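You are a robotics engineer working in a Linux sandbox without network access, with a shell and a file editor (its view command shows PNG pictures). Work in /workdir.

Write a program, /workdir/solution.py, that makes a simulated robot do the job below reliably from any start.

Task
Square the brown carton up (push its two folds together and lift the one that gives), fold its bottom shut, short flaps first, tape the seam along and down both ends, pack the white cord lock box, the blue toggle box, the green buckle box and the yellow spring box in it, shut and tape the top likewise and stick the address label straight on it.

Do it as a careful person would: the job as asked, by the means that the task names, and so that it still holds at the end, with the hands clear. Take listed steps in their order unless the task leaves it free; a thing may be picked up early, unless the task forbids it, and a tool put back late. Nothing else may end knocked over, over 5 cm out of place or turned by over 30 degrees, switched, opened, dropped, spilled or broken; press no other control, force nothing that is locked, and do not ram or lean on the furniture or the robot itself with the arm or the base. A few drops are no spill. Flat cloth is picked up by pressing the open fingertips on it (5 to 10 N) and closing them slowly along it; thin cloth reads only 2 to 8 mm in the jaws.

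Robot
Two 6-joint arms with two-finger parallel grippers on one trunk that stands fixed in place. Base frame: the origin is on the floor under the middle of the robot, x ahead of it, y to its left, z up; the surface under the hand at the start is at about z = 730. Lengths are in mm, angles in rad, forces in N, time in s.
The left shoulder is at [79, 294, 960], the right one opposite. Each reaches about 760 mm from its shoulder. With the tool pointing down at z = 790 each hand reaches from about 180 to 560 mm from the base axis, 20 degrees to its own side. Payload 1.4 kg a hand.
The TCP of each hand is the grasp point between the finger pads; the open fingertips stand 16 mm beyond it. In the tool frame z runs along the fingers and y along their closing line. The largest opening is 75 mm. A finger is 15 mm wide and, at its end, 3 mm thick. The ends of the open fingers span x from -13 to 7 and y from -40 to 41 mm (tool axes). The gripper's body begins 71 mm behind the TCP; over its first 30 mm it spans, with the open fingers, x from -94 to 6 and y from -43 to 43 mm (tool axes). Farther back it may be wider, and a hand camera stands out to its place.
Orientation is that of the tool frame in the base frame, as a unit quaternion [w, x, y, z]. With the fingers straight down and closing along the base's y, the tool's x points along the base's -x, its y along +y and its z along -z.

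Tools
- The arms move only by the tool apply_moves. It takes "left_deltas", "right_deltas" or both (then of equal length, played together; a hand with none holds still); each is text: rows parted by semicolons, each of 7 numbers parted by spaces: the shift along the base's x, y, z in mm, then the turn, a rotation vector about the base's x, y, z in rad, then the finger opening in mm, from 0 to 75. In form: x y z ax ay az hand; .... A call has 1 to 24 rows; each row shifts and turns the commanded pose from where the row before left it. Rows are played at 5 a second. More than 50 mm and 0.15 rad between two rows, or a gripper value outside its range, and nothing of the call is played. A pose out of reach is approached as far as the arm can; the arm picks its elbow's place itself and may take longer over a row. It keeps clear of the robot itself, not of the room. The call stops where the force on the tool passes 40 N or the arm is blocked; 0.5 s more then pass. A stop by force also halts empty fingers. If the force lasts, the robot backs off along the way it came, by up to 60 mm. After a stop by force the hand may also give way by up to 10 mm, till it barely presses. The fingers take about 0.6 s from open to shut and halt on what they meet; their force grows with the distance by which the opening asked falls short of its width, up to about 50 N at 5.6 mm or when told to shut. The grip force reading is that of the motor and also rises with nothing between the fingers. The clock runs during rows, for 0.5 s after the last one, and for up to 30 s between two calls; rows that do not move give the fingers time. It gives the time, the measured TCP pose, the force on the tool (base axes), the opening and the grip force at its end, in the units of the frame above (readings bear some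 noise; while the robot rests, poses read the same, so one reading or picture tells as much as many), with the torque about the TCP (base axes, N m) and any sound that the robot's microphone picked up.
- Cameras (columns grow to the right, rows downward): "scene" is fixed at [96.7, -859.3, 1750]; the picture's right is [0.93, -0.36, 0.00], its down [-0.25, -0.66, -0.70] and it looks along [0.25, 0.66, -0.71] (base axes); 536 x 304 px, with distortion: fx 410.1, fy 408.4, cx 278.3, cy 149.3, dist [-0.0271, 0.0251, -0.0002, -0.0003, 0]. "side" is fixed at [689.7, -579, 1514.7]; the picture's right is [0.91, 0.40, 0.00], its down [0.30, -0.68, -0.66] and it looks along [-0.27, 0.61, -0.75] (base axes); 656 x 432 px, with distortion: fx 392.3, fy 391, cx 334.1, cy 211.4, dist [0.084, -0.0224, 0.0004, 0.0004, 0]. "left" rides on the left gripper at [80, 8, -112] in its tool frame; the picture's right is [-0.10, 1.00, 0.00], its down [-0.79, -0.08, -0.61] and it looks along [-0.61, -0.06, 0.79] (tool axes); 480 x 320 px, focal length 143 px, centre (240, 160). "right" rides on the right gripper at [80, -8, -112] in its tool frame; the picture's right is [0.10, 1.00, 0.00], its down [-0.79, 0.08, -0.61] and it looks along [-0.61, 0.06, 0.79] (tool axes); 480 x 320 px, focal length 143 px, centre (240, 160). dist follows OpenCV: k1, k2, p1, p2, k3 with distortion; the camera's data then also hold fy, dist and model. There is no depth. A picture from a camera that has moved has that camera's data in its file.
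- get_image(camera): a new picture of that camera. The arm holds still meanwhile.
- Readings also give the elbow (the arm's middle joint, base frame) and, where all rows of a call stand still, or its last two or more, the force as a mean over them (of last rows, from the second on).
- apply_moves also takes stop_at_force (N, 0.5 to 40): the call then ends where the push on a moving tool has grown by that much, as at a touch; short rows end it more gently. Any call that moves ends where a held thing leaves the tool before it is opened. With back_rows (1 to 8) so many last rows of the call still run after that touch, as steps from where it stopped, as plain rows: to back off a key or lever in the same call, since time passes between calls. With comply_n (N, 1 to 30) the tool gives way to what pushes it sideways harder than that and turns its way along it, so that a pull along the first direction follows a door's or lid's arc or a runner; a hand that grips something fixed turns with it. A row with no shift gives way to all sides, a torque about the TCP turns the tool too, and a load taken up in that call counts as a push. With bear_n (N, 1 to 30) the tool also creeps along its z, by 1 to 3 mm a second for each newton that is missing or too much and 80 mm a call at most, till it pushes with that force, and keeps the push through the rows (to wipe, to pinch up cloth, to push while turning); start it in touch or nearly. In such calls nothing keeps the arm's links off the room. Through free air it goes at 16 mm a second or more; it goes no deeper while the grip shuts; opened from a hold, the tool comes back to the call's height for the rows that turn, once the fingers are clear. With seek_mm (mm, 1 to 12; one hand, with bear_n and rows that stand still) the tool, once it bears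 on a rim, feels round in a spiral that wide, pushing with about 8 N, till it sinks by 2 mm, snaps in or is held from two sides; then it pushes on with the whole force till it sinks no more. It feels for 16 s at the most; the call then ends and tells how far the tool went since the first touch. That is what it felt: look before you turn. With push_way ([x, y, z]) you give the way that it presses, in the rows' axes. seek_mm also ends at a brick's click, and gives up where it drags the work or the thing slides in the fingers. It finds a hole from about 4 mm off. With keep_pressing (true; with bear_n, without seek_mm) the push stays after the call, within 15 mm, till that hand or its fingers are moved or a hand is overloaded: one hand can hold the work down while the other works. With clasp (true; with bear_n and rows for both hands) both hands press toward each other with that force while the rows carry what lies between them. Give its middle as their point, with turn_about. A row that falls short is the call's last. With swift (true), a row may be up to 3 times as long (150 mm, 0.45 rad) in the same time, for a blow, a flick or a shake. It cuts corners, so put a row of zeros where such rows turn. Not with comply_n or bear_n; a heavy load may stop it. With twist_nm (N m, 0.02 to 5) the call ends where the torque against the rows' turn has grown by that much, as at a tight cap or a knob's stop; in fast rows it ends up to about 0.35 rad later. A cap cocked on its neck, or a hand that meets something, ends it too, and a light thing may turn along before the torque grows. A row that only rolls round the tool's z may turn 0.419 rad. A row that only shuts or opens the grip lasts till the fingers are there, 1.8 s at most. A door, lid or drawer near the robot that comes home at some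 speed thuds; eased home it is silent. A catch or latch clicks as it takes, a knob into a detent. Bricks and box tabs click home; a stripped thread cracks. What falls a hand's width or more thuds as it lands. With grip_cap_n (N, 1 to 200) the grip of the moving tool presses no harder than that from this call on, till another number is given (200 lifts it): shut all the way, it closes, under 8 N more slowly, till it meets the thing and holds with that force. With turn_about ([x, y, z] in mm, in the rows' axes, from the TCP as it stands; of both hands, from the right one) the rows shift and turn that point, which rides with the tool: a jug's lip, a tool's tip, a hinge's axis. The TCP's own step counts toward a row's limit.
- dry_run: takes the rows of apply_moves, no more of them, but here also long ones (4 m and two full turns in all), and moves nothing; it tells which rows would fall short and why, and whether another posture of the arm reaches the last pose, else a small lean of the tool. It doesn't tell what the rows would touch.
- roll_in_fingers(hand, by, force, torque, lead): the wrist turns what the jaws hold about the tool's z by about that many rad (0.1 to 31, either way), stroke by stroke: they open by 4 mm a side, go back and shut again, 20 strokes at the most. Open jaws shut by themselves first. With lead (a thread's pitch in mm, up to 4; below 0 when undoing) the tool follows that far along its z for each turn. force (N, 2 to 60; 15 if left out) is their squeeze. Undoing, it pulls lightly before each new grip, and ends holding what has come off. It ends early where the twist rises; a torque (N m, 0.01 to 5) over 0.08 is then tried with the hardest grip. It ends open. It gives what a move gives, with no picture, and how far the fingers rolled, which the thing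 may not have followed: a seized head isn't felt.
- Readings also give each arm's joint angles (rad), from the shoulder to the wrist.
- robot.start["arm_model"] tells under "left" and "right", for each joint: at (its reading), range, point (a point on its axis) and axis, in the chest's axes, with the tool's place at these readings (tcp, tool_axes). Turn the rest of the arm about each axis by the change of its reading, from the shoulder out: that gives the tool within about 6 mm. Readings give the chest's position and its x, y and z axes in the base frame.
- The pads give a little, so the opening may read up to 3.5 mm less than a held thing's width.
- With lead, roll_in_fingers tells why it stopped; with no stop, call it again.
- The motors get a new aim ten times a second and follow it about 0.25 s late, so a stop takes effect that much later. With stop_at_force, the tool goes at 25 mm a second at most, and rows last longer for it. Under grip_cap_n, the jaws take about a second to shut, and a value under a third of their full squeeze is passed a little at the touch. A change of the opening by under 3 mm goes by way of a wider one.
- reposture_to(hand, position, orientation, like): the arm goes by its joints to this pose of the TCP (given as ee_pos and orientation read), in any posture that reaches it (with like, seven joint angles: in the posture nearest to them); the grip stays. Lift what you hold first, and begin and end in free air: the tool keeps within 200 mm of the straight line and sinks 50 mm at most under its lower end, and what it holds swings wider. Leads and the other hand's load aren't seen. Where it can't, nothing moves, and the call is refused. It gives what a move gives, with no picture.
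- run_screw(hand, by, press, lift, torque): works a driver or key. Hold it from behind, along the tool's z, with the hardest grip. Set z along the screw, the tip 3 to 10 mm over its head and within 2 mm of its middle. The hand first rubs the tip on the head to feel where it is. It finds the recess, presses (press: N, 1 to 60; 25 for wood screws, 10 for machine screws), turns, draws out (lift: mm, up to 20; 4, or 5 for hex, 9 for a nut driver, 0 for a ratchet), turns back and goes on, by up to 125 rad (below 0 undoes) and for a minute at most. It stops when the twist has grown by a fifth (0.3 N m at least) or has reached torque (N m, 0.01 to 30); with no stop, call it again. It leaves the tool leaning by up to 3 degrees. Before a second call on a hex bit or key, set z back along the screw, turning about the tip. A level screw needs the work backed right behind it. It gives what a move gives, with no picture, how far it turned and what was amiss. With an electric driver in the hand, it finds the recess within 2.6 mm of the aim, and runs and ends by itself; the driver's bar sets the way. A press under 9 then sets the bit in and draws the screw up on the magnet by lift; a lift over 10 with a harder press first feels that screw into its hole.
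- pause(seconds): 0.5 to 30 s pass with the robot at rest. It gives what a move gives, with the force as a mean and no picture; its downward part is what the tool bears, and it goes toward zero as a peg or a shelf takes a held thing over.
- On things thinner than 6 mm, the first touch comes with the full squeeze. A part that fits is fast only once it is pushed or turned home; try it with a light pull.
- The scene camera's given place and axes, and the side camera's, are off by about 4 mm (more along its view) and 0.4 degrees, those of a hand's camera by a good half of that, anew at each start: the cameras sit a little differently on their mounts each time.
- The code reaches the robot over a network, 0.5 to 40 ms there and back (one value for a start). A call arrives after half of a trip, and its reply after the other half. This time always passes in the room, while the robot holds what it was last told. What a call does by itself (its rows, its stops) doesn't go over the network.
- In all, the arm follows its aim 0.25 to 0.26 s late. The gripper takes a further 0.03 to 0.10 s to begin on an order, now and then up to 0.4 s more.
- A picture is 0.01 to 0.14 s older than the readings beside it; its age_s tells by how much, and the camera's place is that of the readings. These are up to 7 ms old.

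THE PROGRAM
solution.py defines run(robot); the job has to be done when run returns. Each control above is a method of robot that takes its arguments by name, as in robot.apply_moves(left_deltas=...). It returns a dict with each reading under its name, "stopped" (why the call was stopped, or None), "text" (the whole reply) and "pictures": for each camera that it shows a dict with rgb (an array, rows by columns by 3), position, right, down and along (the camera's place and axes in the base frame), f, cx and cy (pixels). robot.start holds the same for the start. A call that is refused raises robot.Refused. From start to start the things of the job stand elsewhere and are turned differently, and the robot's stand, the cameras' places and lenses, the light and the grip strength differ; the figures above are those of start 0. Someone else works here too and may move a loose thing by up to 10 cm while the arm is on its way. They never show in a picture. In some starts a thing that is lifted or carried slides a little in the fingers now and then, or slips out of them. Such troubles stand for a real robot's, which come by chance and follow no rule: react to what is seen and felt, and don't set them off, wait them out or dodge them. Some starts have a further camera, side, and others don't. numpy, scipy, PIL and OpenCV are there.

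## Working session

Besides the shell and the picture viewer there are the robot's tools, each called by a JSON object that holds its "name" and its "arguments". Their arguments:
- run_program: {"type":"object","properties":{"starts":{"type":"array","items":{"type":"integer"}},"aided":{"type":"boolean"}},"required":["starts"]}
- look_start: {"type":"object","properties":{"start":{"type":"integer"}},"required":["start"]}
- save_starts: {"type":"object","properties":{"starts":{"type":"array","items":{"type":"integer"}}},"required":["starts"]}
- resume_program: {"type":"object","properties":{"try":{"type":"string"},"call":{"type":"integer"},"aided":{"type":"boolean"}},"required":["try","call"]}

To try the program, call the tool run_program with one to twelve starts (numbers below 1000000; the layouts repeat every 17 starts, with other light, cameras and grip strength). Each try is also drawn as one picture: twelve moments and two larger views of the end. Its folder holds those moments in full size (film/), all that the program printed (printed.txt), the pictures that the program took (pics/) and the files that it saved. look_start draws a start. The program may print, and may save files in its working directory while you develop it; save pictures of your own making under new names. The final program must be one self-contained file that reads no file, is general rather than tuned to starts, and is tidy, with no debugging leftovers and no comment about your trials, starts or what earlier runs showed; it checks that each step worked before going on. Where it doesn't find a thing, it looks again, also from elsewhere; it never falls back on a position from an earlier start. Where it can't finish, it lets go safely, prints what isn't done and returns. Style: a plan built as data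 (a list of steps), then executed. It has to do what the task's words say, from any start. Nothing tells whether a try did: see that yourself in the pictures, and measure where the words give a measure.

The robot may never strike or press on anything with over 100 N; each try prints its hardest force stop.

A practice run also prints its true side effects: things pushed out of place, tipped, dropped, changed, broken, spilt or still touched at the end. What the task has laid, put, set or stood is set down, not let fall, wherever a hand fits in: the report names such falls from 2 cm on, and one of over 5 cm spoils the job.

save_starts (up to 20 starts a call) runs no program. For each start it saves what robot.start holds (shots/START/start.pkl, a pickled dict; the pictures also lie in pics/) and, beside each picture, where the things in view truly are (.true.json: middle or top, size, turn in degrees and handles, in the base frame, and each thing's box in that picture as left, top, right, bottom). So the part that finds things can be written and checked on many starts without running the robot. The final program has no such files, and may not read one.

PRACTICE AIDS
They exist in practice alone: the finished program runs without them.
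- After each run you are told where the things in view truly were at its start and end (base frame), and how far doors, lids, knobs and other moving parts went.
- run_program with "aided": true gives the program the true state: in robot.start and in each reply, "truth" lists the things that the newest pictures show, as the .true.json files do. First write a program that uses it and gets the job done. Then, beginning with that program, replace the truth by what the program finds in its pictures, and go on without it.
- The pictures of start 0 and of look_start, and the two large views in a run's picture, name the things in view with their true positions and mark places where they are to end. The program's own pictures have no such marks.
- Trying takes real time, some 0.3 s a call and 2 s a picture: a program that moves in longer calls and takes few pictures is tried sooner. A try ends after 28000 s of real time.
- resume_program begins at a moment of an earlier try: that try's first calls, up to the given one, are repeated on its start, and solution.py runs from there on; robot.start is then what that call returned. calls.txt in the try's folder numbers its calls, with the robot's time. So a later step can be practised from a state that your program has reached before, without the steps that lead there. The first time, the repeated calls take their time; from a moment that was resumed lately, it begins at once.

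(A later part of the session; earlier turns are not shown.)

```bash
cd /workdir && cat src/e_vision.py
```

```text
# ---------------------------------------------------------------------------
# Finding things in pictures
# ---------------------------------------------------------------------------

CELL, MAP_CORNER, MAP_SIZE = 6, vec(-400, -1020), (310, 340)    # the map that is searched
COLOUR_WEIGHTS = vec(1, 1, 0.2)

# Edge points of a patch that were found in a picture: their numbers, the planes through the
# camera on which they must lie, the size of a pixel there, and all that should have shown.
Match = collections.namedtuple("Match", "index planes pixel expected")

# A fitted thing, its edge points that were found and missed, and the doubt (mm) on its place.
Sighting = collections.namedtuple("Sighting", "thing found missed doubt")


def sample(image, pixels, how=cv2.INTER_NEAREST):
    """Values of an image at an array (m, n, 2) of pixels."""
    return cv2.remap(image, pixels.astype(np.float32), None, how, borderMode=cv2.BORDER_REPLICATE)


class Camera:
    """A fixed camera, or one that rides on an arm."""

    def __init__(self, given, arm=None):
        self.given = self.mount = given     # its pose as the robot gives it and as it truly is
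        self.arm = arm
        self.balance = vec(0, -0.03, 4.8)   # the colour cast and the table's brightness


class View:
    """A picture with its pixels sorted by colour, and the robot's bulk that hides things in it."""

    def __init__(self, picture, camera, balls):
        self.lens, self.camera = picture, camera
        self.angles = camera.arm and camera.arm.angles() - camera.arm.offset
        self.rgb = cv2.GaussianBlur(np.ascontiguousarray(picture["rgb"], np.uint8), (0, 0), 0.7)
        self.size = vec(*self.rgb.shape[1::-1])
        self.focal, self.centre = vec(picture["f"], picture.get("fy", picture["f"])), vec(picture["cx"], picture["cy"])
        self.place()
        self.screen = self.robot_depth(balls)
        self.colours = self.sort_colours()

    def place(self):
        """Where the picture was taken from, by the present calibration."""
        arm = self.camera.arm
        self.pose = arm.tool(self.angles + arm.offset) @ self.camera.mount if arm else self.camera.mount
        return self.pose

    def robot_depth(self, balls):
        """How far one sees before the robot is in the way, for every fourth pixel."""
        row, column = np.mgrid[:self.size[1]:4, :self.size[0]:4]
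        flat = (np.c_[column.ravel(), row.ravel()] - self.centre) / self.focal
        rays, eye = unit(np.c_[flat, np.ones(len(flat))]) @ self.pose[:3, :3].T, origin(self.pose)
        depth = free_length(eye, rays, ROBOT_BODY)
        for centre, radius in zip(balls[:, :3] - eye, balls[:, 3]):
            along, radius = rays @ centre, radius + 1 + norm(centre) / 100
            if norm(centre) > 2 * radius:
                hit = along > np.sqrt(centre @ centre - radius ** 2)
                depth[hit] = np.minimum(depth[hit], along[hit] - radius)
        return cv2.erode(depth.reshape(row.shape).astype(np.float32), np.ones((3, 3)))

    def cast(self, tint):
        """The colour of the light all over the picture. The table serves as the grey card."""
        pixels, seen = self.locate(np.transpose(combinations(range(150, 850, 15), range(-600, 600, 15), (TABLE,))))
        if seen.sum() < 100:
            return self.camera.balance
        casts = sample(tint, pixels[None, seen])[0] - vec(*PALETTE["table"][:2], 0)
        blueness = (casts - self.camera.balance) @ vec(-1, 1, 0)
        table = blueness > np.clip(np.percentile(blueness, 90) - 0.17, -0.24, -0.08)
        if table.sum() < 100:
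            return self.camera.balance
        self.camera.balance = usual = np.median(casts[table], 0)
        nodes = (np.transpose(combinations(range(8), range(12)))[:, ::-1] + 0.5) / (12, 8) * self.size
        weights = np.exp(-(norm(nodes[:, None] - pixels[seen][table], axis=-1) / 70) ** 2)
        local = weights @ (casts[table] - usual) / (weights.sum(1, keepdims=True) + 3) * vec(1, 1, 0.5)
        return usual + cv2.resize(local.reshape(8, 12, 3), tint.shape[1::-1])

    def sort_colours(self):
        """The nearest colour of the palette for each pixel."""
        red, green, blue = np.moveaxis(np.log(self.rgb + np.float32(4)), -1, 0)
        tint = np.stack([red - green, blue - green, green], -1)
        known = np.array(list(PALETTE.values())) * COLOUR_WEIGHTS
        likeness = ((tint - self.cast(tint)) * COLOUR_WEIGHTS).reshape(-1, 3) @ known.T - (known ** 2).sum(1) / 2
        return likeness.argmax(1).astype(np.uint8).reshape(green.shape)

    def project(self, points):
        local = (points - origin(self.pose)) @ self.pose[:3, :3]
        flat = np.clip(local[..., :2] / np.maximum(local[..., 2:], 1e-3), -5, 5)
        if "dist" in self.lens:
            squared = np.minimum((flat ** 2).sum(-1, keepdims=True), 1.2)
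            flat = flat * (1 + squared * (self.lens["dist"][0] + squared * self.lens["dist"][1]))
        return flat * self.focal + self.centre

    def locate(self, points, screens=()):
        """The pixels of some points, and which of them can be seen."""
        pixels, eye = self.project(points), origin(self.pose)
        seen = ((pixels > 3) & (pixels < self.size - 4)).all(1)
        column, row = (pixels[seen].T / 4).round().astype(int)
        distance = norm(points[seen] - eye, axis=1)
        seen[seen] = (self.screen[row, column] > distance + 10) \
            & (free_length(eye, unit(points[seen] - eye), screens) > distance - 3)
        return pixels, seen

    def shows(self, colours, pixels):
        return np.isin(list(PALETTE), colours)[sample(self.colours, pixels)]

    def match(self, colours, blocks, screens, reach):
        """Look across the outline of some cuboids for where their colours end."""
        pairs, eye = edge_points(blocks), origin(self.pose)
        index = np.flatnonzero(self.locate(pairs[:, 0], screens)[1])
        points, tangents = pairs[index, 0], pairs[index, 1] - pairs[index, 0]
        across = unit(np.cross(points - eye, tangents))

        def clear(offset):
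            return np.isinf(free_length(eye, unit(points + offset * across - eye), blocks))

        across = across * np.where(clear(0.2) & clear(5), 1, -1)[:, None]
        rim = clear(0.2) & clear(5) & ~clear(-7)
        index, points, tangents, across = index[rim], points[rim], tangents[rim], across[rim]
        if not len(index):
            return Match(index, points, points[:, 0], index)
        here = self.project(points)
        along, out = unit(self.project(points + tangents) - here), self.project(points + across) - here
        pixel = 1 / np.maximum(abs(along[:, 0] * out[:, 1] - along[:, 1] * out[:, 0]), 0.02)
        steps = np.arange(-reach - 3, reach + 4)
        pixels = self.project(points[:, None] + (pixel[:, None] * steps)[..., None] * across[:, None])
        inside, rgb = self.shows(colours, pixels) * 1.0, sample(self.rgb, pixels, cv2.INTER_LINEAR) * 1.0
        rgb -= 0.7 * rgb.mean(-1, keepdims=True)
        change, overall = rgb[:, 2:] - rgb[:, :-2], unit(rgb[:, 6:] - rgb[:, :-6])
        slopes = [(change[:, k:k - 4] * overall).sum(-1) for k in (1, 2, 3)]
        ending = (inside[:, :-6] + inside[:, 1:-5]) * (2 - inside[:, 5:-1] - inside[:, 6:]) / 4
        score = ending * slopes[1] / (1 + (steps[3:-3] / reach) ** 2)
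        rows, best = np.arange(len(index)), score.argmax(1)
        before, peak, after = (slope[rows, best] for slope in slopes)
        offset = best - reach + np.clip((after - before) / np.maximum(4 * peak - 2 * before - 2 * after, 1), -1, 1)
        planes = unit(np.cross(points + (offset * pixel)[:, None] * across - eye, tangents))
        planes *= np.sign((planes * across).sum(1))[:, None]
        found = score[rows, best] > 2
        return Match(index[found], planes[found] @ self.pose[:3, :3], pixel[found], index)


def fit(views, build, spread, screens=(), reaches=(12, 7, 4, 3), start=(), slack=1.2):
    """Adjust some values till the things built from them fit their outlines in the pictures.

    spread tells how far each value may be from 0; reaches, how many pixels are searched in each round;
    slack, how far (mm) an outline may be off for other reasons than the picture's grain.
    """
    free = np.flatnonzero(spread)
    scale, values = np.diag(spread)[free], np.pad(start, (0, len(spread) - len(start)))[free] / spread[free]

    def outlines(values):
        things = build(values @ scale)
        return things, [(k, *patch) for k, thing in enumerate(things) for patch in thing.looks()]

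    def misses(values):
        edges = [edge_points(blocks)[:, 0] for _, _, blocks in outlines(values)[1]]
        gaps = []
        for view, row in zip(views, matches):
            points = carry(inv(view.place()), np.vstack([e[m.index] for e, m in zip(edges, row)]))
            gaps.append((points * np.vstack([m.planes for m in row])).sum(1))
        return np.concatenate(gaps) / noise

    for reach in reaches:
        things, patches = outlines(values)
        for view in views:
            view.place()
        others = [[b for j, _, blocks in patches if j != k for b in blocks[::3]] for k in range(len(things))]
        matches = [[view.match(colours, blocks, [*screens, *others[k]], reach) for k, colours, blocks in patches]
                   for view in views]
        listed = [(patch[0], m) for row in matches for patch, m in zip(patches, row)]
        noise = np.hypot(np.concatenate([m.pixel for _, m in listed]) * max(reach / 4, 0.7), slack)
        worth = np.concatenate([np.full(len(m.index), 1 / (1 + len(m.index) / 30)) for _, m in listed])
        miss = misses(values)
        slopes = np.stack([(misses(values + step) - miss) / 0.01 for step in 0.01 * np.eye(len(free))], 1)
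        change = np.zeros(len(free))
        for _ in range(5):
            weighted = slopes.T * worth / (1 + (miss + slopes @ change) ** 2)
            knowledge = weighted @ slopes + np.eye(len(free))
            change = -np.linalg.solve(knowledge, weighted @ miss + values)
        values = values + change
    things, close = build(values @ scale), abs(misses(values)) < 2
    owner = np.concatenate([np.full(len(m.index), k) for k, m in listed])
    doubt = norm((np.sqrt(np.diag(inv(knowledge))) @ scale)[:6] * vec(1, 1, 1, 60, 60, 60))
    found = [int(close[owner == k].sum()) for k in range(len(things))]
    return [Sighting(thing, found[k], sum(len(m.expected) for j, m in listed if j == k) - found[k], doubt)
            for k, thing in enumerate(things)]


class Chart:
    """Maps of level planes that tell where the pictures agree on a colour."""

    def __init__(self, views):
        self.views, self.planes = views, {}
        self.cells = MAP_CORNER + CELL * np.transpose(combinations(*map(range, MAP_SIZE)))

    def agreement(self, colours, z):
        if z not in self.planes:
            votes = np.zeros((len(PALETTE), len(self.cells)), np.int8)
            for view in self.views:
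                pixels, seen = view.locate(np.c_[self.cells, np.full(len(self.cells), z)])
                column, row = pixels[seen].T.round().astype(int)
                votes[view.colours[row, column], np.flatnonzero(seen)] += 1
            self.planes[z] = votes
        votes = self.planes[z]
        total = votes.sum(0, np.float32)
        return (2 * votes[np.isin(list(PALETTE), colours)].sum(0, np.float32) - total) / (total + 0.5)

    def search(self, thing, turns, allowed, count=3):
        """The likeliest places of a thing, turned by one of some angles, in the allowed cells."""
        middle, agreement = origin(thing.pose) * vec(1, 1, 0), functools.lru_cache(None)(self.agreement)
        cells = np.transpose(np.unravel_index(np.flatnonzero(allowed), MAP_SIZE))
        scores = np.zeros((len(turns), len(cells)), np.float32)
        for colours, points in thing.marks():
            offsets = (carry(turn("z", np.array(turns)), points - middle)[..., :2] / CELL).round().astype(int)
            for k, height in enumerate(points[:, 2] - TABLE):
                plane = agreement(colours, TABLE + round(height / 19) * 19)
                scores += plane.take(cells @ (MAP_SIZE[1], 1) + (offsets[:, k] @ (MAP_SIZE[1], 1))[:, None],
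                                     mode="wrap") / len(points)
        places = MAP_CORNER + CELL * cells
        for _ in range(count):
            k, cell = np.unravel_index(scores.argmax(), scores.shape)
            yield thing.at(spot(*places[cell], 0, turns[k]) @ moved(thing.pose, -middle))
            scores[np.ix_(abs(wrap(np.subtract(turns, turns[k]))) < 25, norm(places - places[cell], axis=1) < 40)] = -9
```

```bash
cd /workdir && cat src/f_holds.py
```

```text
# ---------------------------------------------------------------------------
# Choosing hand poses. Nothing moves here, so work places can be tried out in thought.
# ---------------------------------------------------------------------------

Choice = collections.namedtuple("Choice", "merit poses hand gap")

AT_TIP = shift(3, 0, -TIP)                  # puts the middle of the fingertips at a frame's origin
OWN_END = {"left": 0, "right": 2}           # the short side of the carton that a hand works at
SHORT_FOLD = (-20, 0, 30, 60, 95, 125, 145, 160)
ON_STACK = 95                               # a short flap lies on the boxes
LONG_FOLD = (-14, 0, 15, 30, 45, 60, 75, 90)
FOLDED = 35                                 # a flap that rests beyond this has been creased
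NEAR, FAR = LONG_SIDES
AMPLE = 18                                  # merit that needs no bettering
ROLL_DOWN = 0.25                            # the share of a tumble that is made on the table
BRINK = 12                                  # things are kept this far from the table's edge
GUN_GRIP = shift(-54, -17, -4) @ pointing(0, 0)
HALF_TURN = turn("z", 180)
TAPING_GRIP = GUN_GRIP @ HALF_TURN
HOVER = shift(z=-60)                        # from a grip back to where the hand waits
BOX_GAP, GUN_GAP, LABEL_GAP = 60, 60, 40    # openings beside these things

# Angle of the short walls and push between the folds, as the flat carton opens.
OPENING = ((0, 7), (6, 10), (6, 16), (7, 22), (9, 26), (13, 26), (19, 20), (30, 11), (45, 7), (60, 5), (74, 4))
STOP_GAP = 7                                # the left fingers stand this far from their fold
OVERBEND = (100, 115, 128, 140)

# Along the seam and layer of each box. They are stacked under the right short flap, which
# can then be held down on them, and leave the left one room to be creased right in.
SLOTS = ((-50, 0), (15, 0), (-58, 1), (2, 1))
LABEL_ASIDE = 32                            # from the seam to the label's middle
LABEL_THIRD = 38

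# The roller's way: along the seam, above the top, and how far the gun's head swings back.
REACH = END + ROLLER_RADIUS
STROKE = {"over": (-REACH - 25, 25, -3), "before": (-REACH - 20, -52, -3),
          "start": (-REACH, -52, -3), "rise": (-REACH, -8, 0),
          "on": (-HALF_LENGTH + 8, ROLLER_RADIUS, 0), "tacked": (-35, ROLLER_RADIUS, 0),
          "off": (HALF_LENGTH - 12, ROLLER_RADIUS, -10), "cut": (REACH + 1, -6, -24)}


def touching(poses, normal):
    """Poses whose fingertips' middle is on a surface, moved so that they just touch it."""
    corners = (TIP_CORNERS - TIP_CORNERS.mean(0)) @ np.swapaxes(poses[..., :3, :3], -1, -2)
    return moved(poses, -(corners * normal[..., None, :]).sum(-1).min(-1)[..., None] * normal)


def first_touch(poses, plate, height):
    """The point of the shut fingers that lies deepest in a plate, which faces x and ends at some z."""
    points = carry(inv(plate) @ poses, SHUT_FINGERS)
    deepest = np.where(points[..., 2] < height, points[..., 0], np.inf).argmin(-1)
    return np.take_along_axis(points, deepest[..., None, None], -2)[..., 0, :]


def gun_on(carton, along, above, swing):
    """Pose of the gun with its roller at a place of the stroke."""
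    return (carton.pose @ shift(along, 0, TOP + above) @ turn("y", 90 + swing) @ turn("x", -90)
            @ shift(*-ROLLER))


def tumble_between(carton, goal):
    """The quarter turn about its length, if any, that takes a carton to a goal."""
    return wrap(90 * round(azimuth(carton.pose[2, 1:3]) / 90 - azimuth(goal.pose[2, 1:3]) / 90))


def carton_way(carton, goal):
    """The carton at moments of its way to a goal. From a tumble it lands on an edge and rolls down."""
    tumble, goal = tumble_between(carton, goal), rested(goal)
    landing = goal.at(goal.pose @ turn("x", -ROLL_DOWN * tumble))
    edge = landing.points()[:, 2].argmin()
    landing = rested(landing.at(moved(landing.pose, goal.points()[edge] - landing.points()[edge])))
    aloft = (1 - ROLL_DOWN) * tumble
    way = [carton.at(blend(carton.pose, landing.pose @ turn("x", -aloft), share) @ turn("x", share * aloft))
           for share in np.linspace(0, 1, 5)]
    return [carton] + [rested(moment, 16 if tumble else 5) for moment in way] + [landing, goal]


def clasped_walls(hand, way):
    """The wall that faces a hand, at each moment of the carton's way."""
    side = max(range(4), key=lambda side: -SIGN[hand] * way[3].wall(side)[1, 0])
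    return np.array([moment.wall(side) for moment in way])


def sliding_way(thing, goal):
    return [thing.at(blend(thing.pose, goal.pose, share)) for share in np.linspace(0, 1, 4)]


def bed_of(carton):
    """Frame on the table under the left fold of the lying carton, x along it."""
    return spot(*point_of(carton.wall(3), y=HALF_LENGTH)[:2], TABLE, yaw_of(carton.pose))


def right_fold(angle):
    """The fold that gives, in the frame of bed_of."""
    radius = 2 * HALF_WIDTH + 5 * sin(angle)
    return shift(-2 * HALF_LENGTH - CARD * sin(angle) - radius * cos(angle), 0, radius * sin(angle) + CARD)


def box_grips(offsets, leans, tilts):
    """Tool poses in a box's frame, across its width, and how awkward each is."""
    end, offset, lean, tilt = combinations((0, 180), offsets, leans, tilts)
    grips = (turn("z", end) @ shift(offset, 0, 3 - abs(tilt) / 9) @ turn("x", tilt) @ pointing(180, lean)
             @ shift(z=abs(lean) / 5) @ AT_TIP)
    return grips, abs(lean) / 6 + abs(tilt)


def gun_grips():
    """Tool poses in the gun's frame, across its handle, and how awkward each is."""
    end, lean = combinations((0, 180), (-10, 0, 10, 20))
    return GUN_GRIP @ turn("y", -lean) @ turn("z", end), abs(lean) / 3


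class Planner(Mover):
    def choose(self, hand, poses, gap, cost=0, **conditions):
        merit = self.merit(hand, poses, gap, **conditions)
        best = np.argmax(merit - cost - 50 * (merit <= 0) + self.whim * self.random.random(len(merit)))
        return Choice(merit[best], poses[best], hand, gap)

    def on_carton(self, hand, poses, gap, cost, states, **conditions):
        """The best of poses that touch the carton, which is in given states meanwhile."""
        return self.choose(hand, poses, gap, cost, near=[[state] for state in states],
                           skip=("carton",), **conditions)

    def pick_poses(self, hand, name, grips, gap, cost=0, places=None):
        """A hand over and at a thing, with the same grip at each of some places."""
        places = places or [self.things[name]]
        poses = [place.pose @ grips @ back for place in places for back in (HOVER, np.eye(4))]
        return self.choose(hand, np.stack(poses, 1), gap, cost, skip=(name, "table"),
                           near=[[self.things["table"]]] * len(poses), margin=6)

    def drag_poses(self, hand, name, way, at, directions=range(-90, 91, 15), rolls=(0, 90, -90), gap=0):
        """The fingertips at a point of a thing, all along its way over the table."""
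        direction, lean, roll = combinations(directions, (10, 25, 35, 45, 55), rolls)
        tips = np.array([point_of(moment.pose, *at) for moment in way])
        tips = np.vstack([tips[0] + 45 * Z, tips, tips[-1] + 45 * Z])
        poses = touching(shift(*tips.T) @ pointing(direction, lean, roll)[:, None] @ AT_TIP, Z)
        return self.choose(hand, poses, gap, lean / 4, skip=(name, "table"), margin=3,
                           near=[[moment, self.things["table"]] for moment in way[:1] + way])

    def at_folds(self, hand, carton, angles, tools, gap, above=0, slants=turn("x", vec(0, -10, -20, -30))):
        """Tool poses given in the frame of bed_of, with the first of some slants that does well."""
        carton = carton.at(carton.pose @ shift(STOP_GAP))
        poses = np.stack([bed_of(carton) @ shift(*origin(place)) @ slants @ tool for place, tool in tools], 1)
        lowest = carry(poses, TIP_CORNERS)[..., 2].min(-1)
        poses = moved(poses, np.maximum(TABLE + above - lowest, 0)[..., None] * Z)
        return self.choose(hand, poses, gap, 7 * np.arange(len(slants)), skip=("carton", "table"),
                           near=[[carton.opened(max(angle, 2)), self.things["table"]] for angle in angles])

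    def stop_poses(self, carton, angles):
        """The left fingers over and on the table beside the left fold, as the walls rise.

        The flat carton gives most easily if just a corner of them meets it, level with the crease.
        """
        stations = [(45, angles[0])] + [(0, angle) for angle in angles]
        corner = {} if angles[0] else {"slants": turn("z", vec(22, 35, 48))}
        tools = [(shift(6 if corner else 2.5, 0, z), pointing(0, -max(32, angle - 52), 90) @ AT_TIP)
                 for z, angle in stations]
        return self.at_folds("left", carton, [angle for _, angle in stations], tools, 0, **corner)

    def lift_poses(self, carton):
        """The shut right fingers over, before and against the right fold, as it rises.

        They lean over the carton: it opens only if they bear on the upper edge of the fold.
        """
        angles = [angle for angle, _ in OPENING]
        tools = [(right_fold(angle), pointing(0, -10 - angle / 18, 90)
                  @ shift(0, -3, np.interp(angle, (0, 10, 60), (0, 5, 20))) @ AT_TIP) for angle in angles]
        before = [(moved(tools[0][0], (-22, 0, z)), tools[0][1]) for z in (45, 0)]
        return self.at_folds("right", carton, [0, 0] + angles, before + tools, 0, above=1)

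    def hook_poses(self, carton, angles):
        """The open right fingers over, before and astride the right fold."""
        def hook(depth):
            return pointing(0, 22, 90) @ shift(0, OPEN / 2, depth) @ AT_TIP

        tools = ([(moved(right_fold(angles[0]), (-30, 0, z)), hook(20)) for z in (45, 0)]
                 + [(right_fold(angle), hook(22)) for angle in angles]
                 + [(right_fold(angle), hook(28)) for angle in OVERBEND])
        return self.at_folds("right", carton, [angles[0]] * 2 + [*angles, *OVERBEND], tools, OPEN)

    def squaring_poses(self, carton):
        yield self.lift_poses(carton)
        yield self.stop_poses(carton, (0, OPENING[-1][0]))
        yield self.stop_poses(carton, (22, OVERBEND[0]))
        yield self.hook_poses(carton, (22, 60))

    def packing_poses(self, carton, number, name=None, box=None):
        """The left hand over and at a box, if one is given, and on its way down into the carton."""
        along, layer = SLOTS[number]
        grips, cost = box_grips((14, 26), (0, 8, 16), (0,))
        k, tilt, pitch, across = combinations(range(len(grips)), (0, 6, 12), (10, 25), (0, 10))
        grips, cost = grips[k.astype(int)], cost[k.astype(int)] + tilt / 4 + across / 10
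        height = -SHORT_HINGE + CARD / 2 + (2 * layer + 1) * BOX_HALF[2]
        drop = np.maximum(4 + BOX_HALF[1] * sin(tilt), 0 if layer else 11)
        slot = carton.pose @ shift(along, across, height + drop) @ turn("z", 90)
        rise = LONG_HINGE + FLAP + 45 - height
        poses = [moved(slot, share * rise * Z) @ turn("x", tilt) @ turn("y", share ** 2 * pitch) @ grips
                 for share in (1, 0.7, 0.35, 0)]
        poses = [pose @ inv(grips) @ turn("z", 180 * (grips[:, 0, 0] < 0)) @ grips for pose in poses]
        near = [[carton]] * len(poses)
        if box:
            poses = [box.pose @ grips @ HOVER, box.pose @ grips] + poses
            near = [[self.things["table"], carton]] * 2 + near
        return self.choose("left", np.stack(poses, 1), BOX_GAP + 4, cost, near=near, margin=3,
                           skip=("carton", "table", name))

    def label_poses(self, carton):
        """One hand at the feeder and on the carton with the label; the other pressing it on."""
        label, options = self.things["label"], []
        veer, lean, roll, facing, side = combinations((-30, -15, 0, 15, 30), (62, 68), (90, -90),
                                                      (0, 180), (1, -1))
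        grips = shift(-LABEL_THIRD - 1) @ pointing(veer, lean, roll) @ AT_TIP
        goals = carton.pose @ shift(0, side * LABEL_ASIDE, TOP + 3) @ turn("z", facing)
        poses = [label.pose @ shift(x, 0, z) @ grips for x, z in ((-50, 10), (0, 0), (-25, 55))] \
            + [goals @ shift(x, 0, z) @ grips for x, z in ((15, 75), (0, 0), (-55, 12))]
        for hand in HANDS:
            hold = self.choose(hand, np.stack(poses, 1), 12, abs(veer) / 2 + (68 - lean) / 2 - side - roll / 90,
                               near=[[self.things["feeder"]]] * 3 + [[carton]] * 3,
                               skip=("carton", "label", "feeder"))
            goal = inv(carton.pose) @ hold.poses[4] @ inv(hold.poses[1]) @ label.pose
            options.append((hold, self.press_poses(OTHER[hand], carton, [point_of(goal, 5)[:2]],
                                                   beside=self.sweep(hand, hold.poses[4], 12))))
        return max(options, key=lambda option: min(choice.merit for choice in option))

    def clasp_poses(self, hand, way):
        """Shut fingers against a wall: before, all along the carton's way, and after.

        The carton can swivel on the fingertips, so they need to follow only a share of its turn.
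        """
        tumble, walls = tumble_between(way[0], way[-1]), clasped_walls(hand, way) @ shift(CARD / 2)
        phase, slant, side, behind = combinations(range(0, 360, 10 if tumble else 20), (20, 29, 38, 50), (-1, 1),
                                                  (0,) if tumble else (0, 0.35, 0.7))
        rolled = SIGN[hand] * ROLL_DOWN * tumble * np.eye(len(way))[-1]
        swivel = -behind[:, None] * wrap(yaw_of(walls) - yaw_of(walls[3]))
        grips = turn("y", -90) @ turn("z", phase) @ turn("x", side * slant) @ AT_TIP
        poses = touching(walls @ turn("x", rolled) @ turn("z", swivel) @ grips[:, None], walls[:, :3, 0])
        before, after = (moved(poses[:, [k]], 22 * walls[k, :3, 0]) for k in (0, -1))
        return self.on_carton(hand, np.concatenate([before, poses, after], 1), 0,
                              abs(slant - 38) / 4 + 6 * behind, way[:1] + way + way[-1:])

    def straddle_poses(self, carton, **conditions):
        """Open left fingers above and on the two long flaps, ahead of the gun."""
        lean, swing, roll, along = combinations(range(10, 61, 10), (-25, -12, 0, 12, 25), (0, 180), (45, 70))
        poses = touching(carton.pose @ shift(along, 0, TOP) @ pointing(180 + swing, lean, roll) @ AT_TIP, Z)
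        return self.on_carton("left", np.stack([moved(poses, 70 * Z), poses], 1), OPEN,
                              abs(swing) / 3 + abs(lean - 35) / 10 + along / 8,
                              [carton.shut()] * 2, **conditions)

    def stroke_poses(self, carton, gun):
        """The right hand's poses along the stroke, for a gun held as given."""
        poses = np.array([gun_on(carton, *place) for place in STROKE.values()]) @ inv(gun.pose)
        shut = carton.shut()
        return self.on_carton("right", poses[None], 22, 0, [shut] * len(poses), held=gun)

    def sweep(self, hand, poses, gap, held=None):
        """All the balls of an arm at some poses."""
        arm = self.arms[hand]
        return arm.balls(arm.solve(poses)[0], gap, held).reshape(-1, 4)

    def taping_poses(self, carton, gun=make_gun().at(inv(TAPING_GRIP))):
        """The stroke, and the hold on both flaps while it starts."""
        stroke = self.stroke_poses(carton, gun)
        yield stroke
        yield self.straddle_poses(carton, beside=self.sweep("right", stroke.poses[[2, 5]], 22, gun) + vec(0, 0, 0, 20))

    def push_poses(self, hand, carton, side):
        """Fingers that push a long flap shut from outside.

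        Best they lean over its edge: then they bear down from the start and do not tip the carton.
        """
        direction, lean, roll = combinations(range(0, 360, 20), (15, 25, 35, 45, 55), range(0, 360, 30))
        flaps = np.array([carton.flap(side, angle) @ shift(CARD / 2) for angle in LONG_FOLD])
        tips = touching(shift(*point_of(flaps, z=60).T) @ pointing(direction, lean, roll)[:, None] @ AT_TIP,
                        flaps[:, :3, 0])
        touch = first_touch(tips, flaps, FLAP)
        poses = moved(tips, -touch[..., :1] * flaps[:, :3, 0] - touch[:, 1:2, 1:2] / 2 * flaps[0, :3, 1])
        cost = self.awkwardness(hand, carton, direction) + abs(touch[:, 1, 0] + 12) / 2
        return self.on_carton(hand, poses, 0, cost,
                              [carton.folded({side: max(angle, 0)}) for angle in LONG_FOLD])

    def backing_poses(self, hand, carton, side, **conditions):
        """A fingertip before and against a long wall, just under its crease."""
        direction, lean, roll = combinations(range(0, 360, 20), (15, 25, 35, 45, 55), range(0, 360, 30))
        wall = carton.wall(side) @ shift(CARD / 2, 0, LONG_HINGE - 14)
        tips = shift(*origin(wall)) @ pointing(direction, lean, roll) @ AT_TIP
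        offsets = vec(20, 0)[:, None] * X - first_touch(tips, wall, 14)[:, None] * vec(1, 1, 0)
        poses = moved(tips[:, None], offsets @ wall[:3, :3].T)
        return self.on_carton(hand, poses, 0, self.awkwardness(hand, carton, direction),
                              [carton.folding(4 - side)] * 2, **conditions)

    def awkwardness(self, hand, carton, direction):
        """A cost for a hand that does not come from its own end of the carton."""
        return abs(wrap(direction + 180 - yaw_of(carton.wall(OWN_END[hand])))) / 15

    def short_flap_poses(self, hand, carton, most=180):
        """A fingertip that folds a short flap in, with the palm between the long flaps."""
        side, angles = OWN_END[hand], np.minimum(SHORT_FOLD, most)
        first, aside, roll = combinations((25, 35, 45), (-12, -6, 0, 6, 12), (90, -90))
        poses = []
        for angle in angles:
            lean = first * np.interp(angle, (0, 95, 150), (1, 0.55, 0.04))
            tool = carton.wall(side) @ turn("x", aside) @ pointing(180, lean, roll)
            across = carton.wall(side)[:3, 1]
            centring = np.clip(-(tool[:, :3, :3] @ vec(-40, 0, -85)) @ across, -42, 42)
            tool[:, :3, 3] = point_of(carton.flap(side, angle), 4, 0, 55) + centring[:, None] * across
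            poses.append(tool @ AT_TIP)
        states = [carton.folded({side: max(angle, 0) if angle < 130 else np.nan}) for angle in angles]
        return self.on_carton(hand, np.stack(poses, 1), 0, abs(aside) / 3 + (45 - first) / 5, states)

    def press_poses(self, hand, carton, places, height=TOP, **conditions):
        """A fingertip above and on the top, at one of some places (along, across)."""
        direction, lean, roll, k = combinations(range(0, 360, 30), (10, 25, 40, 52), range(0, 360, 45),
                                                range(len(places)))
        along, across = np.array(places, float)[k.astype(int)].T
        poses = touching(carton.pose @ shift(along, across, height) @ pointing(direction, lean, roll) @ AT_TIP, Z)
        cost = k + np.maximum(20 - self.arms[hand].hardest(poses, -Z), 0)
        return self.on_carton(hand, np.stack([moved(poses, 50 * Z), poses], 1), 0, cost,
                              [carton] * 2, **conditions)

    def long_flap_poses(self, carton, side, packed=False):
        """The hand that pushes a long flap shut, its poses, and those of the other hand.

        The other hand backs the opposite wall or, on the boxes, holds the short flap down.
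        """
        options = []
        for hand in ("left",) if packed else ("right", "left")[::int(sin(90 * side))]:
            push = self.push_poses(hand, carton, side)
            beside = self.sweep(hand, push.poses[[1, -1]], 0)
            if packed:
                hold = self.press_poses("right", carton.folded({2: ON_STACK}).folding(side),
                                        [(-62, -across * sin(90 * side)) for across in (26, 38)],
                                        SHORT_HINGE - 8, beside=beside)
            else:
                hold = self.backing_poses(OTHER[hand], carton, 4 - side, beside=beside)
            options.append((hand, push, hold))
            if min(push.merit, hold.merit) > AMPLE:
                break
        return max(options, key=lambda option: min(option[1].merit, option[2].merit))

    def folding_poses(self, carton, packed):
        """All that it still takes to shut the upper flaps."""
        if carton.flaps[0, FAR] < FOLDED:
            carton = carton.folded(dict.fromkeys(range(4), 0))
            yield self.short_flap_poses("left", carton)
            yield self.short_flap_poses("right", carton, ON_STACK if packed else 180)
            yield from self.long_flap_poses(carton.folded({0: 90, 2: 90}), FAR, packed)[1:]
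        if carton.flaps[0, NEAR] < FOLDED:
            yield from self.long_flap_poses(carton.folded({0: 90, 2: 90, FAR: 53}), NEAR)[1:]

    def filling_poses(self, carton):
        """All that packing the carton and shutting it on the boxes takes."""
        for number in range(len(BOXES) - 1):
            yield self.packing_poses(carton, number)
        yield from self.folding_poses(carton, True)

    def turning_poses(self, carton, motion):
        """A clasp that gives the carton a turn in its own frame."""
        for hand in HANDS:
            yield self.clasp_poses(hand, carton_way(carton, carton.at(carton.pose @ motion)))

    def footing(self, thing, skip, room=0):
        """What a thing on the table has to spare (mm) from the edge and, beyond some room, from the others."""
        points = thing.points()
        (table, half), = self.things["table"].blocks()
        feet = carry(inv(table), points[points[:, 2] < points[:, 2].min() + 8])
        inside = (half[:2] - abs(feet[:, :2])).min()
        return min(inside - BRINK, block_distance(points, self.obstacles(skip + ("table",))).min() - 8 - room)

    def best_place(self, places, needs, least=0):
        """The first of some places where all needs are amply met, or else the best."""
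        best, most = None, least
        for count, place in enumerate(itertools.islice(places, 60 if least else 500)):
            merit = np.inf
            for choice in needs(place):
                merit = min(merit, choice.merit)
                if merit <= most:
                    break
            if merit > most:
                best, most = place, merit
            if best and most > AMPLE * (1 - count / 70):
                break
        return best

    def free_places(self, name, thing, ideal, yaws, spread=(180, 270), room=0):
        """A thing at free places of the table, those near an ideal (x, y, yaw) first."""
        level = inv(spot(*origin(thing.pose)[:2], 0, yaw_of(thing.pose))) @ rested(thing).pose
        x, y, yaw = combinations(range(-spread[0], spread[0] + 1, 30), range(-spread[1], spread[1] + 1, 45), yaws)
        poses = (spot(ideal[0] + x, ideal[1] + y, 0, yaw) @ level)[
            np.argsort(norm(np.c_[x, 0.6 * y, 3 * (yaw - ideal[2])], axis=1))]
        on_table = (abs(origin(inv(self.things["table"].pose) @ poses)[:, :2]) < TABLE_HALF).all(1)
        for place in map(thing.at, poses[on_table & (block_distance(origin(poses), self.obstacles((name, "table"))) > 40)]):
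            if self.footing(place, (name,), room) > 0:
                yield place
```

```bash
cd /workdir && cat src/g_sight.py
```

```text
# ---------------------------------------------------------------------------
# Looking
# ---------------------------------------------------------------------------

# How far an arm may differ from its model: its base, its joints' zeros and its camera's mount.
ARM_SPREAD = np.r_[12, 4, 4, 0.01, 0.02, 0.01, 0.006, 0.012, 0.012, 0.05, 0.05, 0.05, 2.3, 2.3, 2.3, [0.004] * 3]
SCENE_SPREAD = np.r_[5, 5, 9, [0.008] * 3]
SMALL_THINGS = {**{name: make_box(name.split()[0]) for name in BOXES}, "gun": make_gun(), "label": make_label()}
HELD_SPREAD = vec(9, 1.5, 9, 0.02, 0.15, 0.04)                  # of a thing between the fingers
TAPE_CONTRAST = 0.22                                            # log of red / blue, against the card
WIDE, CLOSE = (28, 20, 13, 8, 5, 3), (8, 5, 3, 3)               # pixels searched in the rounds of a fit


def camera_pose(picture):
    pose = shift(*picture["position"])
    pose[:3, :3] = Rotation.from_matrix(np.c_[picture["right"], picture["down"], picture["along"]]).as_matrix()
    return pose


def weight_of(sighting):
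    return sighting.found - 1.5 * sighting.missed


def better(sighting, others):
    """The best of some sightings, if it is plainly better than the one at hand."""
    return max([other for other in others if weight_of(other) > weight_of(sighting) + 18 and other.found > other.missed
                and other.missed * sighting.found <= 0.7 * sighting.missed * other.found] + [sighting], key=weight_of)


def clear(sighting, share=0.6):
    return sighting.found >= max(8, share * (sighting.found + sighting.missed)) and sighting.doubt < 5


class Watcher(Planner):
    def __init__(self, robot):
        super().__init__(robot)
        given = {name: camera_pose(picture) for name, picture in robot.start["pictures"].items()}
        self.cameras = {hand: Camera(inv(self.read_pose(hand)) @ given[hand], self.arms[hand]) for hand in HANDS}
        self.cameras["scene"] = Camera(given["scene"])
        self.views = {name: self.view_of(name, robot.start["pictures"][name]) for name in self.cameras}

    def note(self, reply):
        super().note(reply)
        self.views, self.seen = {}, set()   # the pictures taken and the things seen since the last move

    def view_of(self, name, picture):
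        balls = [arm.balls(arm.angles(), self.opening(hand)) for hand, arm in self.arms.items()]
        return View(picture, self.cameras[name], np.vstack(balls))

    def view(self, name):
        if not self.views:
            self.wait(0.5)
        if name not in self.views:
            self.views[name] = self.view_of(name, self.robot.get_image(camera=name)["pictures"][name])
        return self.views[name]

    def screens(self, skip):
        """Cuboids of the things that may hide others."""
        things = [thing for name, thing in self.things.items() if name not in (*skip, "table", "room")]
        things += [arm.held.at(arm.pose() @ arm.held.pose) for hand, arm in self.arms.items()
                   if arm.held and hand not in skip]
        return [b for thing in things for b in thing.blocks()]

    def views_of(self, thing):
        """Pictures from those cameras that point at a thing."""
        def points_at(camera):
            eye = camera.arm.pose() @ camera.mount if camera.arm else camera.mount
            return unit(origin(inv(eye) @ thing.pose))[2] > 0.4

        return [self.view(name) for name, camera in self.cameras.items() if points_at(camera)]

    def track(self, name, thing, views):
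        """Fit a thing that is about where it is thought to be."""
        screens = self.screens((name, "feeder") if name == "label" else (name,))
        return fit(views, lambda values: [thing.varied(values)], thing.spread(), screens)[0]

    def search(self, name, thing, chart, allowed):
        """The best sighting of a thing in some cells of a chart."""
        turns = range(-180, 180, 10) if name in ("gun", "label") else range(-90, 90, 10)
        return max((self.track(name, place, chart.views) for place in chart.search(thing, turns, allowed)), key=weight_of)

    def record(self, name, thing):
        self.things[name] = thing.tidied()
        if name == "label":
            self.things["feeder"] = make_feeder(thing.pose)
        if name == "table":
            self.things["room"] = make_room(thing.pose)

    def on_table(self, chart, margin=0):
        """Which cells of a chart lie on the table."""
        if "table" not in self.things:
            return norm(chart.cells - (500, 0), axis=1) < 600
        local = carry(inv(self.things["table"].pose), np.pad(chart.cells, ((0, 0), (0, 1))))
        return (abs(local[:, :2]) < np.subtract(TABLE_HALF, margin)).all(1)

    # -- At the start --------------------------------------------------------

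    def calibrate(self, views, reaches):
        """Fit the arms' errors, the cameras' places and the known things to the pictures, all at once."""
        names = [name for name, thing in self.things.items() if thing.looks()]
        things = [self.things[name] for name in names]
        spreads = [ARM_SPREAD, ARM_SPREAD, SCENE_SPREAD] + [thing.spread() for thing in things]

        def build(values):
            parts = np.split(values, np.cumsum([len(spread) for spread in spreads])[:-1])
            self.errors = np.concatenate(parts[:3])
            for camera, errors in zip(self.cameras.values(), parts):
                camera.mount = camera.given @ twist(errors[-6:])
                if camera.arm:
                    camera.arm.base, camera.arm.offset = ARM_BASE[camera.arm.hand] @ twist(errors), errors[6:12]
            return [thing.varied(part) for thing, part in zip(things, parts[3:])]

        sightings = fit(views, build, np.concatenate(spreads), self.screens(tuple(names)), reaches, self.errors)
        for name, sighting in zip(names, sightings):
            self.record(name, sighting.thing)
        for arm in self.arms.values():
            arm.aim = arm.aim._replace(pose=arm.pose())
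        return sightings

    def first_look(self):
        """Find the large things from where the robot starts, so that the arms can move safely."""
        views, self.errors = [self.view(name) for name in self.cameras], []

        def trial(name, place, before):
            self.things, self.errors = {**before[0], name: place}, before[1]
            sightings = self.calibrate(views, WIDE if name == "carton" else WIDE[2:])
            return sum(map(weight_of, sightings)), self.things, self.errors

        self.things = {}
        for name, thing, turns, margin in (("carton", make_flat_carton(), range(0, 180, 6), 0),
                                           ("table", make_table(), range(-72, 73, 4), 0),
                                           ("stand", make_stand(), range(-90, 91, 6), 130)):
            places = [place for chart in (Chart(views[-1:]), Chart(views))
                      for place in chart.search(thing, turns, self.on_table(chart, margin), 2)]
            before = self.things, self.errors
            _, self.things, self.errors = max((trial(name, place, before) for place in places), key=lambda t: t[0])
            self.calibrate(views, CLOSE)
        return views

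    def look_round(self, views):
        """Two more views: of what has been seen least, from postures unlike the earlier ones."""
        margins = {"table": 100, "stand": vec(30, 100, 30), "room": 25}
        self.unknown = padded(ROBOT_BODY, 20) + [b for name, margin in margins.items()
                                                 for b in padded(self.things[name].blocks(), margin)]
        targets = carry(self.things["table"].pose, np.transpose(combinations((-220, -70), range(-390, 391, 130), (0,))))
        cover = sum(view.locate(targets)[1] / norm(targets - origin(view.pose), axis=1) ** 2 for view in views)
        for hand, arm in self.arms.items():
            options = (self.outlooks(hand, targets[k], (290, 370), tuple(self.things)) for k in np.argsort(cover))
            poses = np.concatenate([arm.aim.pose[None], *itertools.islice(filter(len, options), 4)])
            before = np.array([view.angles for view in views if view.camera.arm is arm])
            steps = norm((arm.solve(poses)[0][:, None] - before) * vec(1.5, 1.5, 1, 1, 1.2, 0.6), axis=-1)
            novelty = np.minimum(steps.min(1), 0.5 + 0.25 * len(before))
            self.visit(hand, poses, 0.2 * steps[:, -1] - novelty)
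        self.unknown = []
        return [self.view(hand) for hand in HANDS]

    def take_stock(self, views):
        """Improve the calibration, and search the table for the things that are not yet found."""
        self.calibrate(views, WIDE[1:])
        chart, stand = Chart(views), self.things["stand"]
        self.record("stand", max((self.track("stand", stand.at(stand.pose @ shift(y=y)), views)
                                  for y in range(-150, 151, 50)), key=weight_of).thing)
        for name, thing in SMALL_THINGS.items():
            if name not in self.things:
                sighting = self.search(name, thing, chart, self.on_table(chart))
                if clear(sighting) and sighting.found > 40:
                    self.record(name, sighting.thing)

    def survey(self):
        """Look round till all things are found and it is known how far the arms are off."""
        views = self.first_look()
        for rounds in (3, 4, 3, 3):
            for _ in range(rounds):
                views += self.look_round(views)
            views.append(self.view("scene"))
            self.take_stock(views)
            missing = [name for name in SMALL_THINGS if name not in self.things]
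            if len(views) > 15 and not missing:
                self.calibrate(views, CLOSE)
                return
        raise Trouble("not found: " + ", ".join(missing))

    # -- During the job ------------------------------------------------------

    def outlooks(self, hand, target, distances, skip):
        """Free tool poses from which a hand's camera has a point well in view."""
        direction, lean, roll, below, distance = combinations(range(-120, 121, 30), (12, 28, 44), range(0, 360, 30),
                                                              (12, 25, 38), distances)
        eyes = shift(*target) @ pointing(direction, lean, roll) @ shift(z=-distance)
        poses = eyes @ turn("y", below) @ shift(*-origin(self.cameras[hand].mount))
        poses = poses[free_length(target, -eyes[:, :3, 2], padded(ROBOT_BODY, 30) + self.screens(skip)) > distance]
        other = self.standing_balls(OTHER[hand]) + vec(0, 0, 0, 25)
        return poses[self.merit(hand, poses[:, None], OPEN, beside=other) > 20]

    def visit(self, hand, poses, cost):
        """Go to the cheapest of some poses to which there is a way."""
        for k in np.argsort(cost)[:9:3]:
            with contextlib.suppress(NoWay):
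                return self.travel(hand, poses[k], OPEN)

    def glances(self, name, thing, face=Z):
        """Sets of views of a thing: first from where the hands are, then from new places before a face."""
        views, target = self.views_of(thing), origin(thing.pose)
        yield views
        for hand in 2 * sorted(HANDS, key=lambda hand: norm(target - origin(ARM_BASE[hand]))):
            arm = self.arms[hand]
            if arm.held or arm.aim.force.any():
                continue
            poses = self.outlooks(hand, target, (270, 340, 430), (name, "feeder"))
            ways = unit(origin(poses @ self.cameras[hand].mount) - target)
            poses, ways = poses[ways @ face > 0.35], ways[ways @ face > 0.35]
            if len(poses):
                likeness = (ways @ np.transpose([unit(origin(view.pose) - target) for view in views])).max(1)
                self.visit(hand, poses, 900 * np.maximum(likeness, 0.85) + norm(origin(poses) - target, axis=1)
                           + norm((arm.solve(poses)[0] - arm.angles()) * LEVERS, axis=1) / 4)
                views = views + self.views_of(thing)
                yield views[-4:]

    def sighting(self, name, views, radius=180):
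        """The best fit for a thing: as it is thought to be, else in another state, else at another place."""
        thing = self.things[name]
        best = self.track(name, thing, views)
        for _ in range(2):
            if best.missed > 10:
                best = better(best, [self.track(name, other, views) for other in best.thing.variants()])
        if best.missed > 0.3 * best.found or radius > 200:
            chart = Chart(views)
            near = norm(chart.cells - origin(thing.pose)[:2], axis=1) < radius
            for guess in [thing] + thing.variants()[:2]:
                best = better(best, [self.search(name, guess, chart, near)])
                if clear(best, 0.7):
                    break
        return best

    def see(self, name):
        """Where and how a thing is now."""
        if name in self.seen:
            return self.things[name]
        for count, views in enumerate(self.glances(name, self.things[name])):
            sighting = self.sighting(name, views, 180 + 300 * (count // 2))
            self.peek("see", name, sighting, views)
            if clear(sighting, 0.7 if count < 2 else 0.55):
                self.record(name, sighting.thing)
                self.seen.add(name)
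                return self.things[name]
        raise Trouble(f"the {name} is not to be seen")

    def confirm(self, name):
        """Look at a thing from where the hands are: it may have been moved while they came."""
        sighting = self.sighting(name, self.views_of(self.things[name]))
        self.peek("confirm", name, sighting, self.views_of(self.things[name]))
        if clear(sighting):
            self.record(name, sighting.thing)
        elif sighting.missed > sighting.found + 5:
            raise Trouble(f"the {name} is no longer where it was")
        return self.things[name]

    def see_held(self, hand):
        """Find how a thing sits between the fingers."""
        arm = self.arms[hand]
        tool, held = arm.pose(), arm.held
        views = self.views_of(held.at(tool))
        best = max((fit(views, lambda values: [held.at(tool @ twist(values) @ held.pose)], HELD_SPREAD,
                        self.screens((hand,)), start=vec(0, 0, 0, 0, swivel), slack=0.3)[0]
                    for swivel in (0, -0.2, 0.2)), key=weight_of)
        self.peek("held", hand, best, views)
        if best.missed > best.found + 5:
            raise Trouble(f"the {held.name} has slid in the fingers")
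        arm.held = held.at(inv(tool) @ best.thing.pose)

    def tape_shows(self):
        """Whether tape runs up the right end of the carton and on past the middle of the seam."""
        carton = self.see("carton")
        track = np.array([(-END, 0, TOP - depth) for depth in (28, 13)] + [(x, 0, TOP) for x in range(-101, 30, 18)])
        normals = np.where(track[:, 2:] < TOP, -carton.pose[:3, 0], Z)
        points = carry(carton.pose, track + vec(-12, 12, -45, 45)[:, None, None] * Y)
        evidence = np.full(len(track), np.nan)
        for views in self.glances("carton", carton.at(carton.pose @ shift(-END, 0, TOP)), -carton.pose[:3, 0]):
            for view in views:
                pixels, seen = view.locate(points.reshape(-1, 3), self.screens(("carton",)))
                seen = seen.reshape(4, -1).all(0) & ((unit(origin(view.pose) - points[0]) * normals).sum(1) > 0.25)
                rgb = np.log(sample(view.rgb, pixels.reshape(4, -1, 2), cv2.INTER_LINEAR) + 4.0)
                contrast = vec(0.5, 0.5, -0.5, -0.5) @ (rgb[..., 0] - rgb[..., 2])
                evidence[seen] = np.fmax(evidence, contrast)[seen]
            self.peek("tape", "carton", evidence, views)
            if (evidence > TAPE_CONTRAST).all():
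                break
        return (evidence > TAPE_CONTRAST).mean() > 0.5 and not (evidence < TAPE_CONTRAST).any()
```

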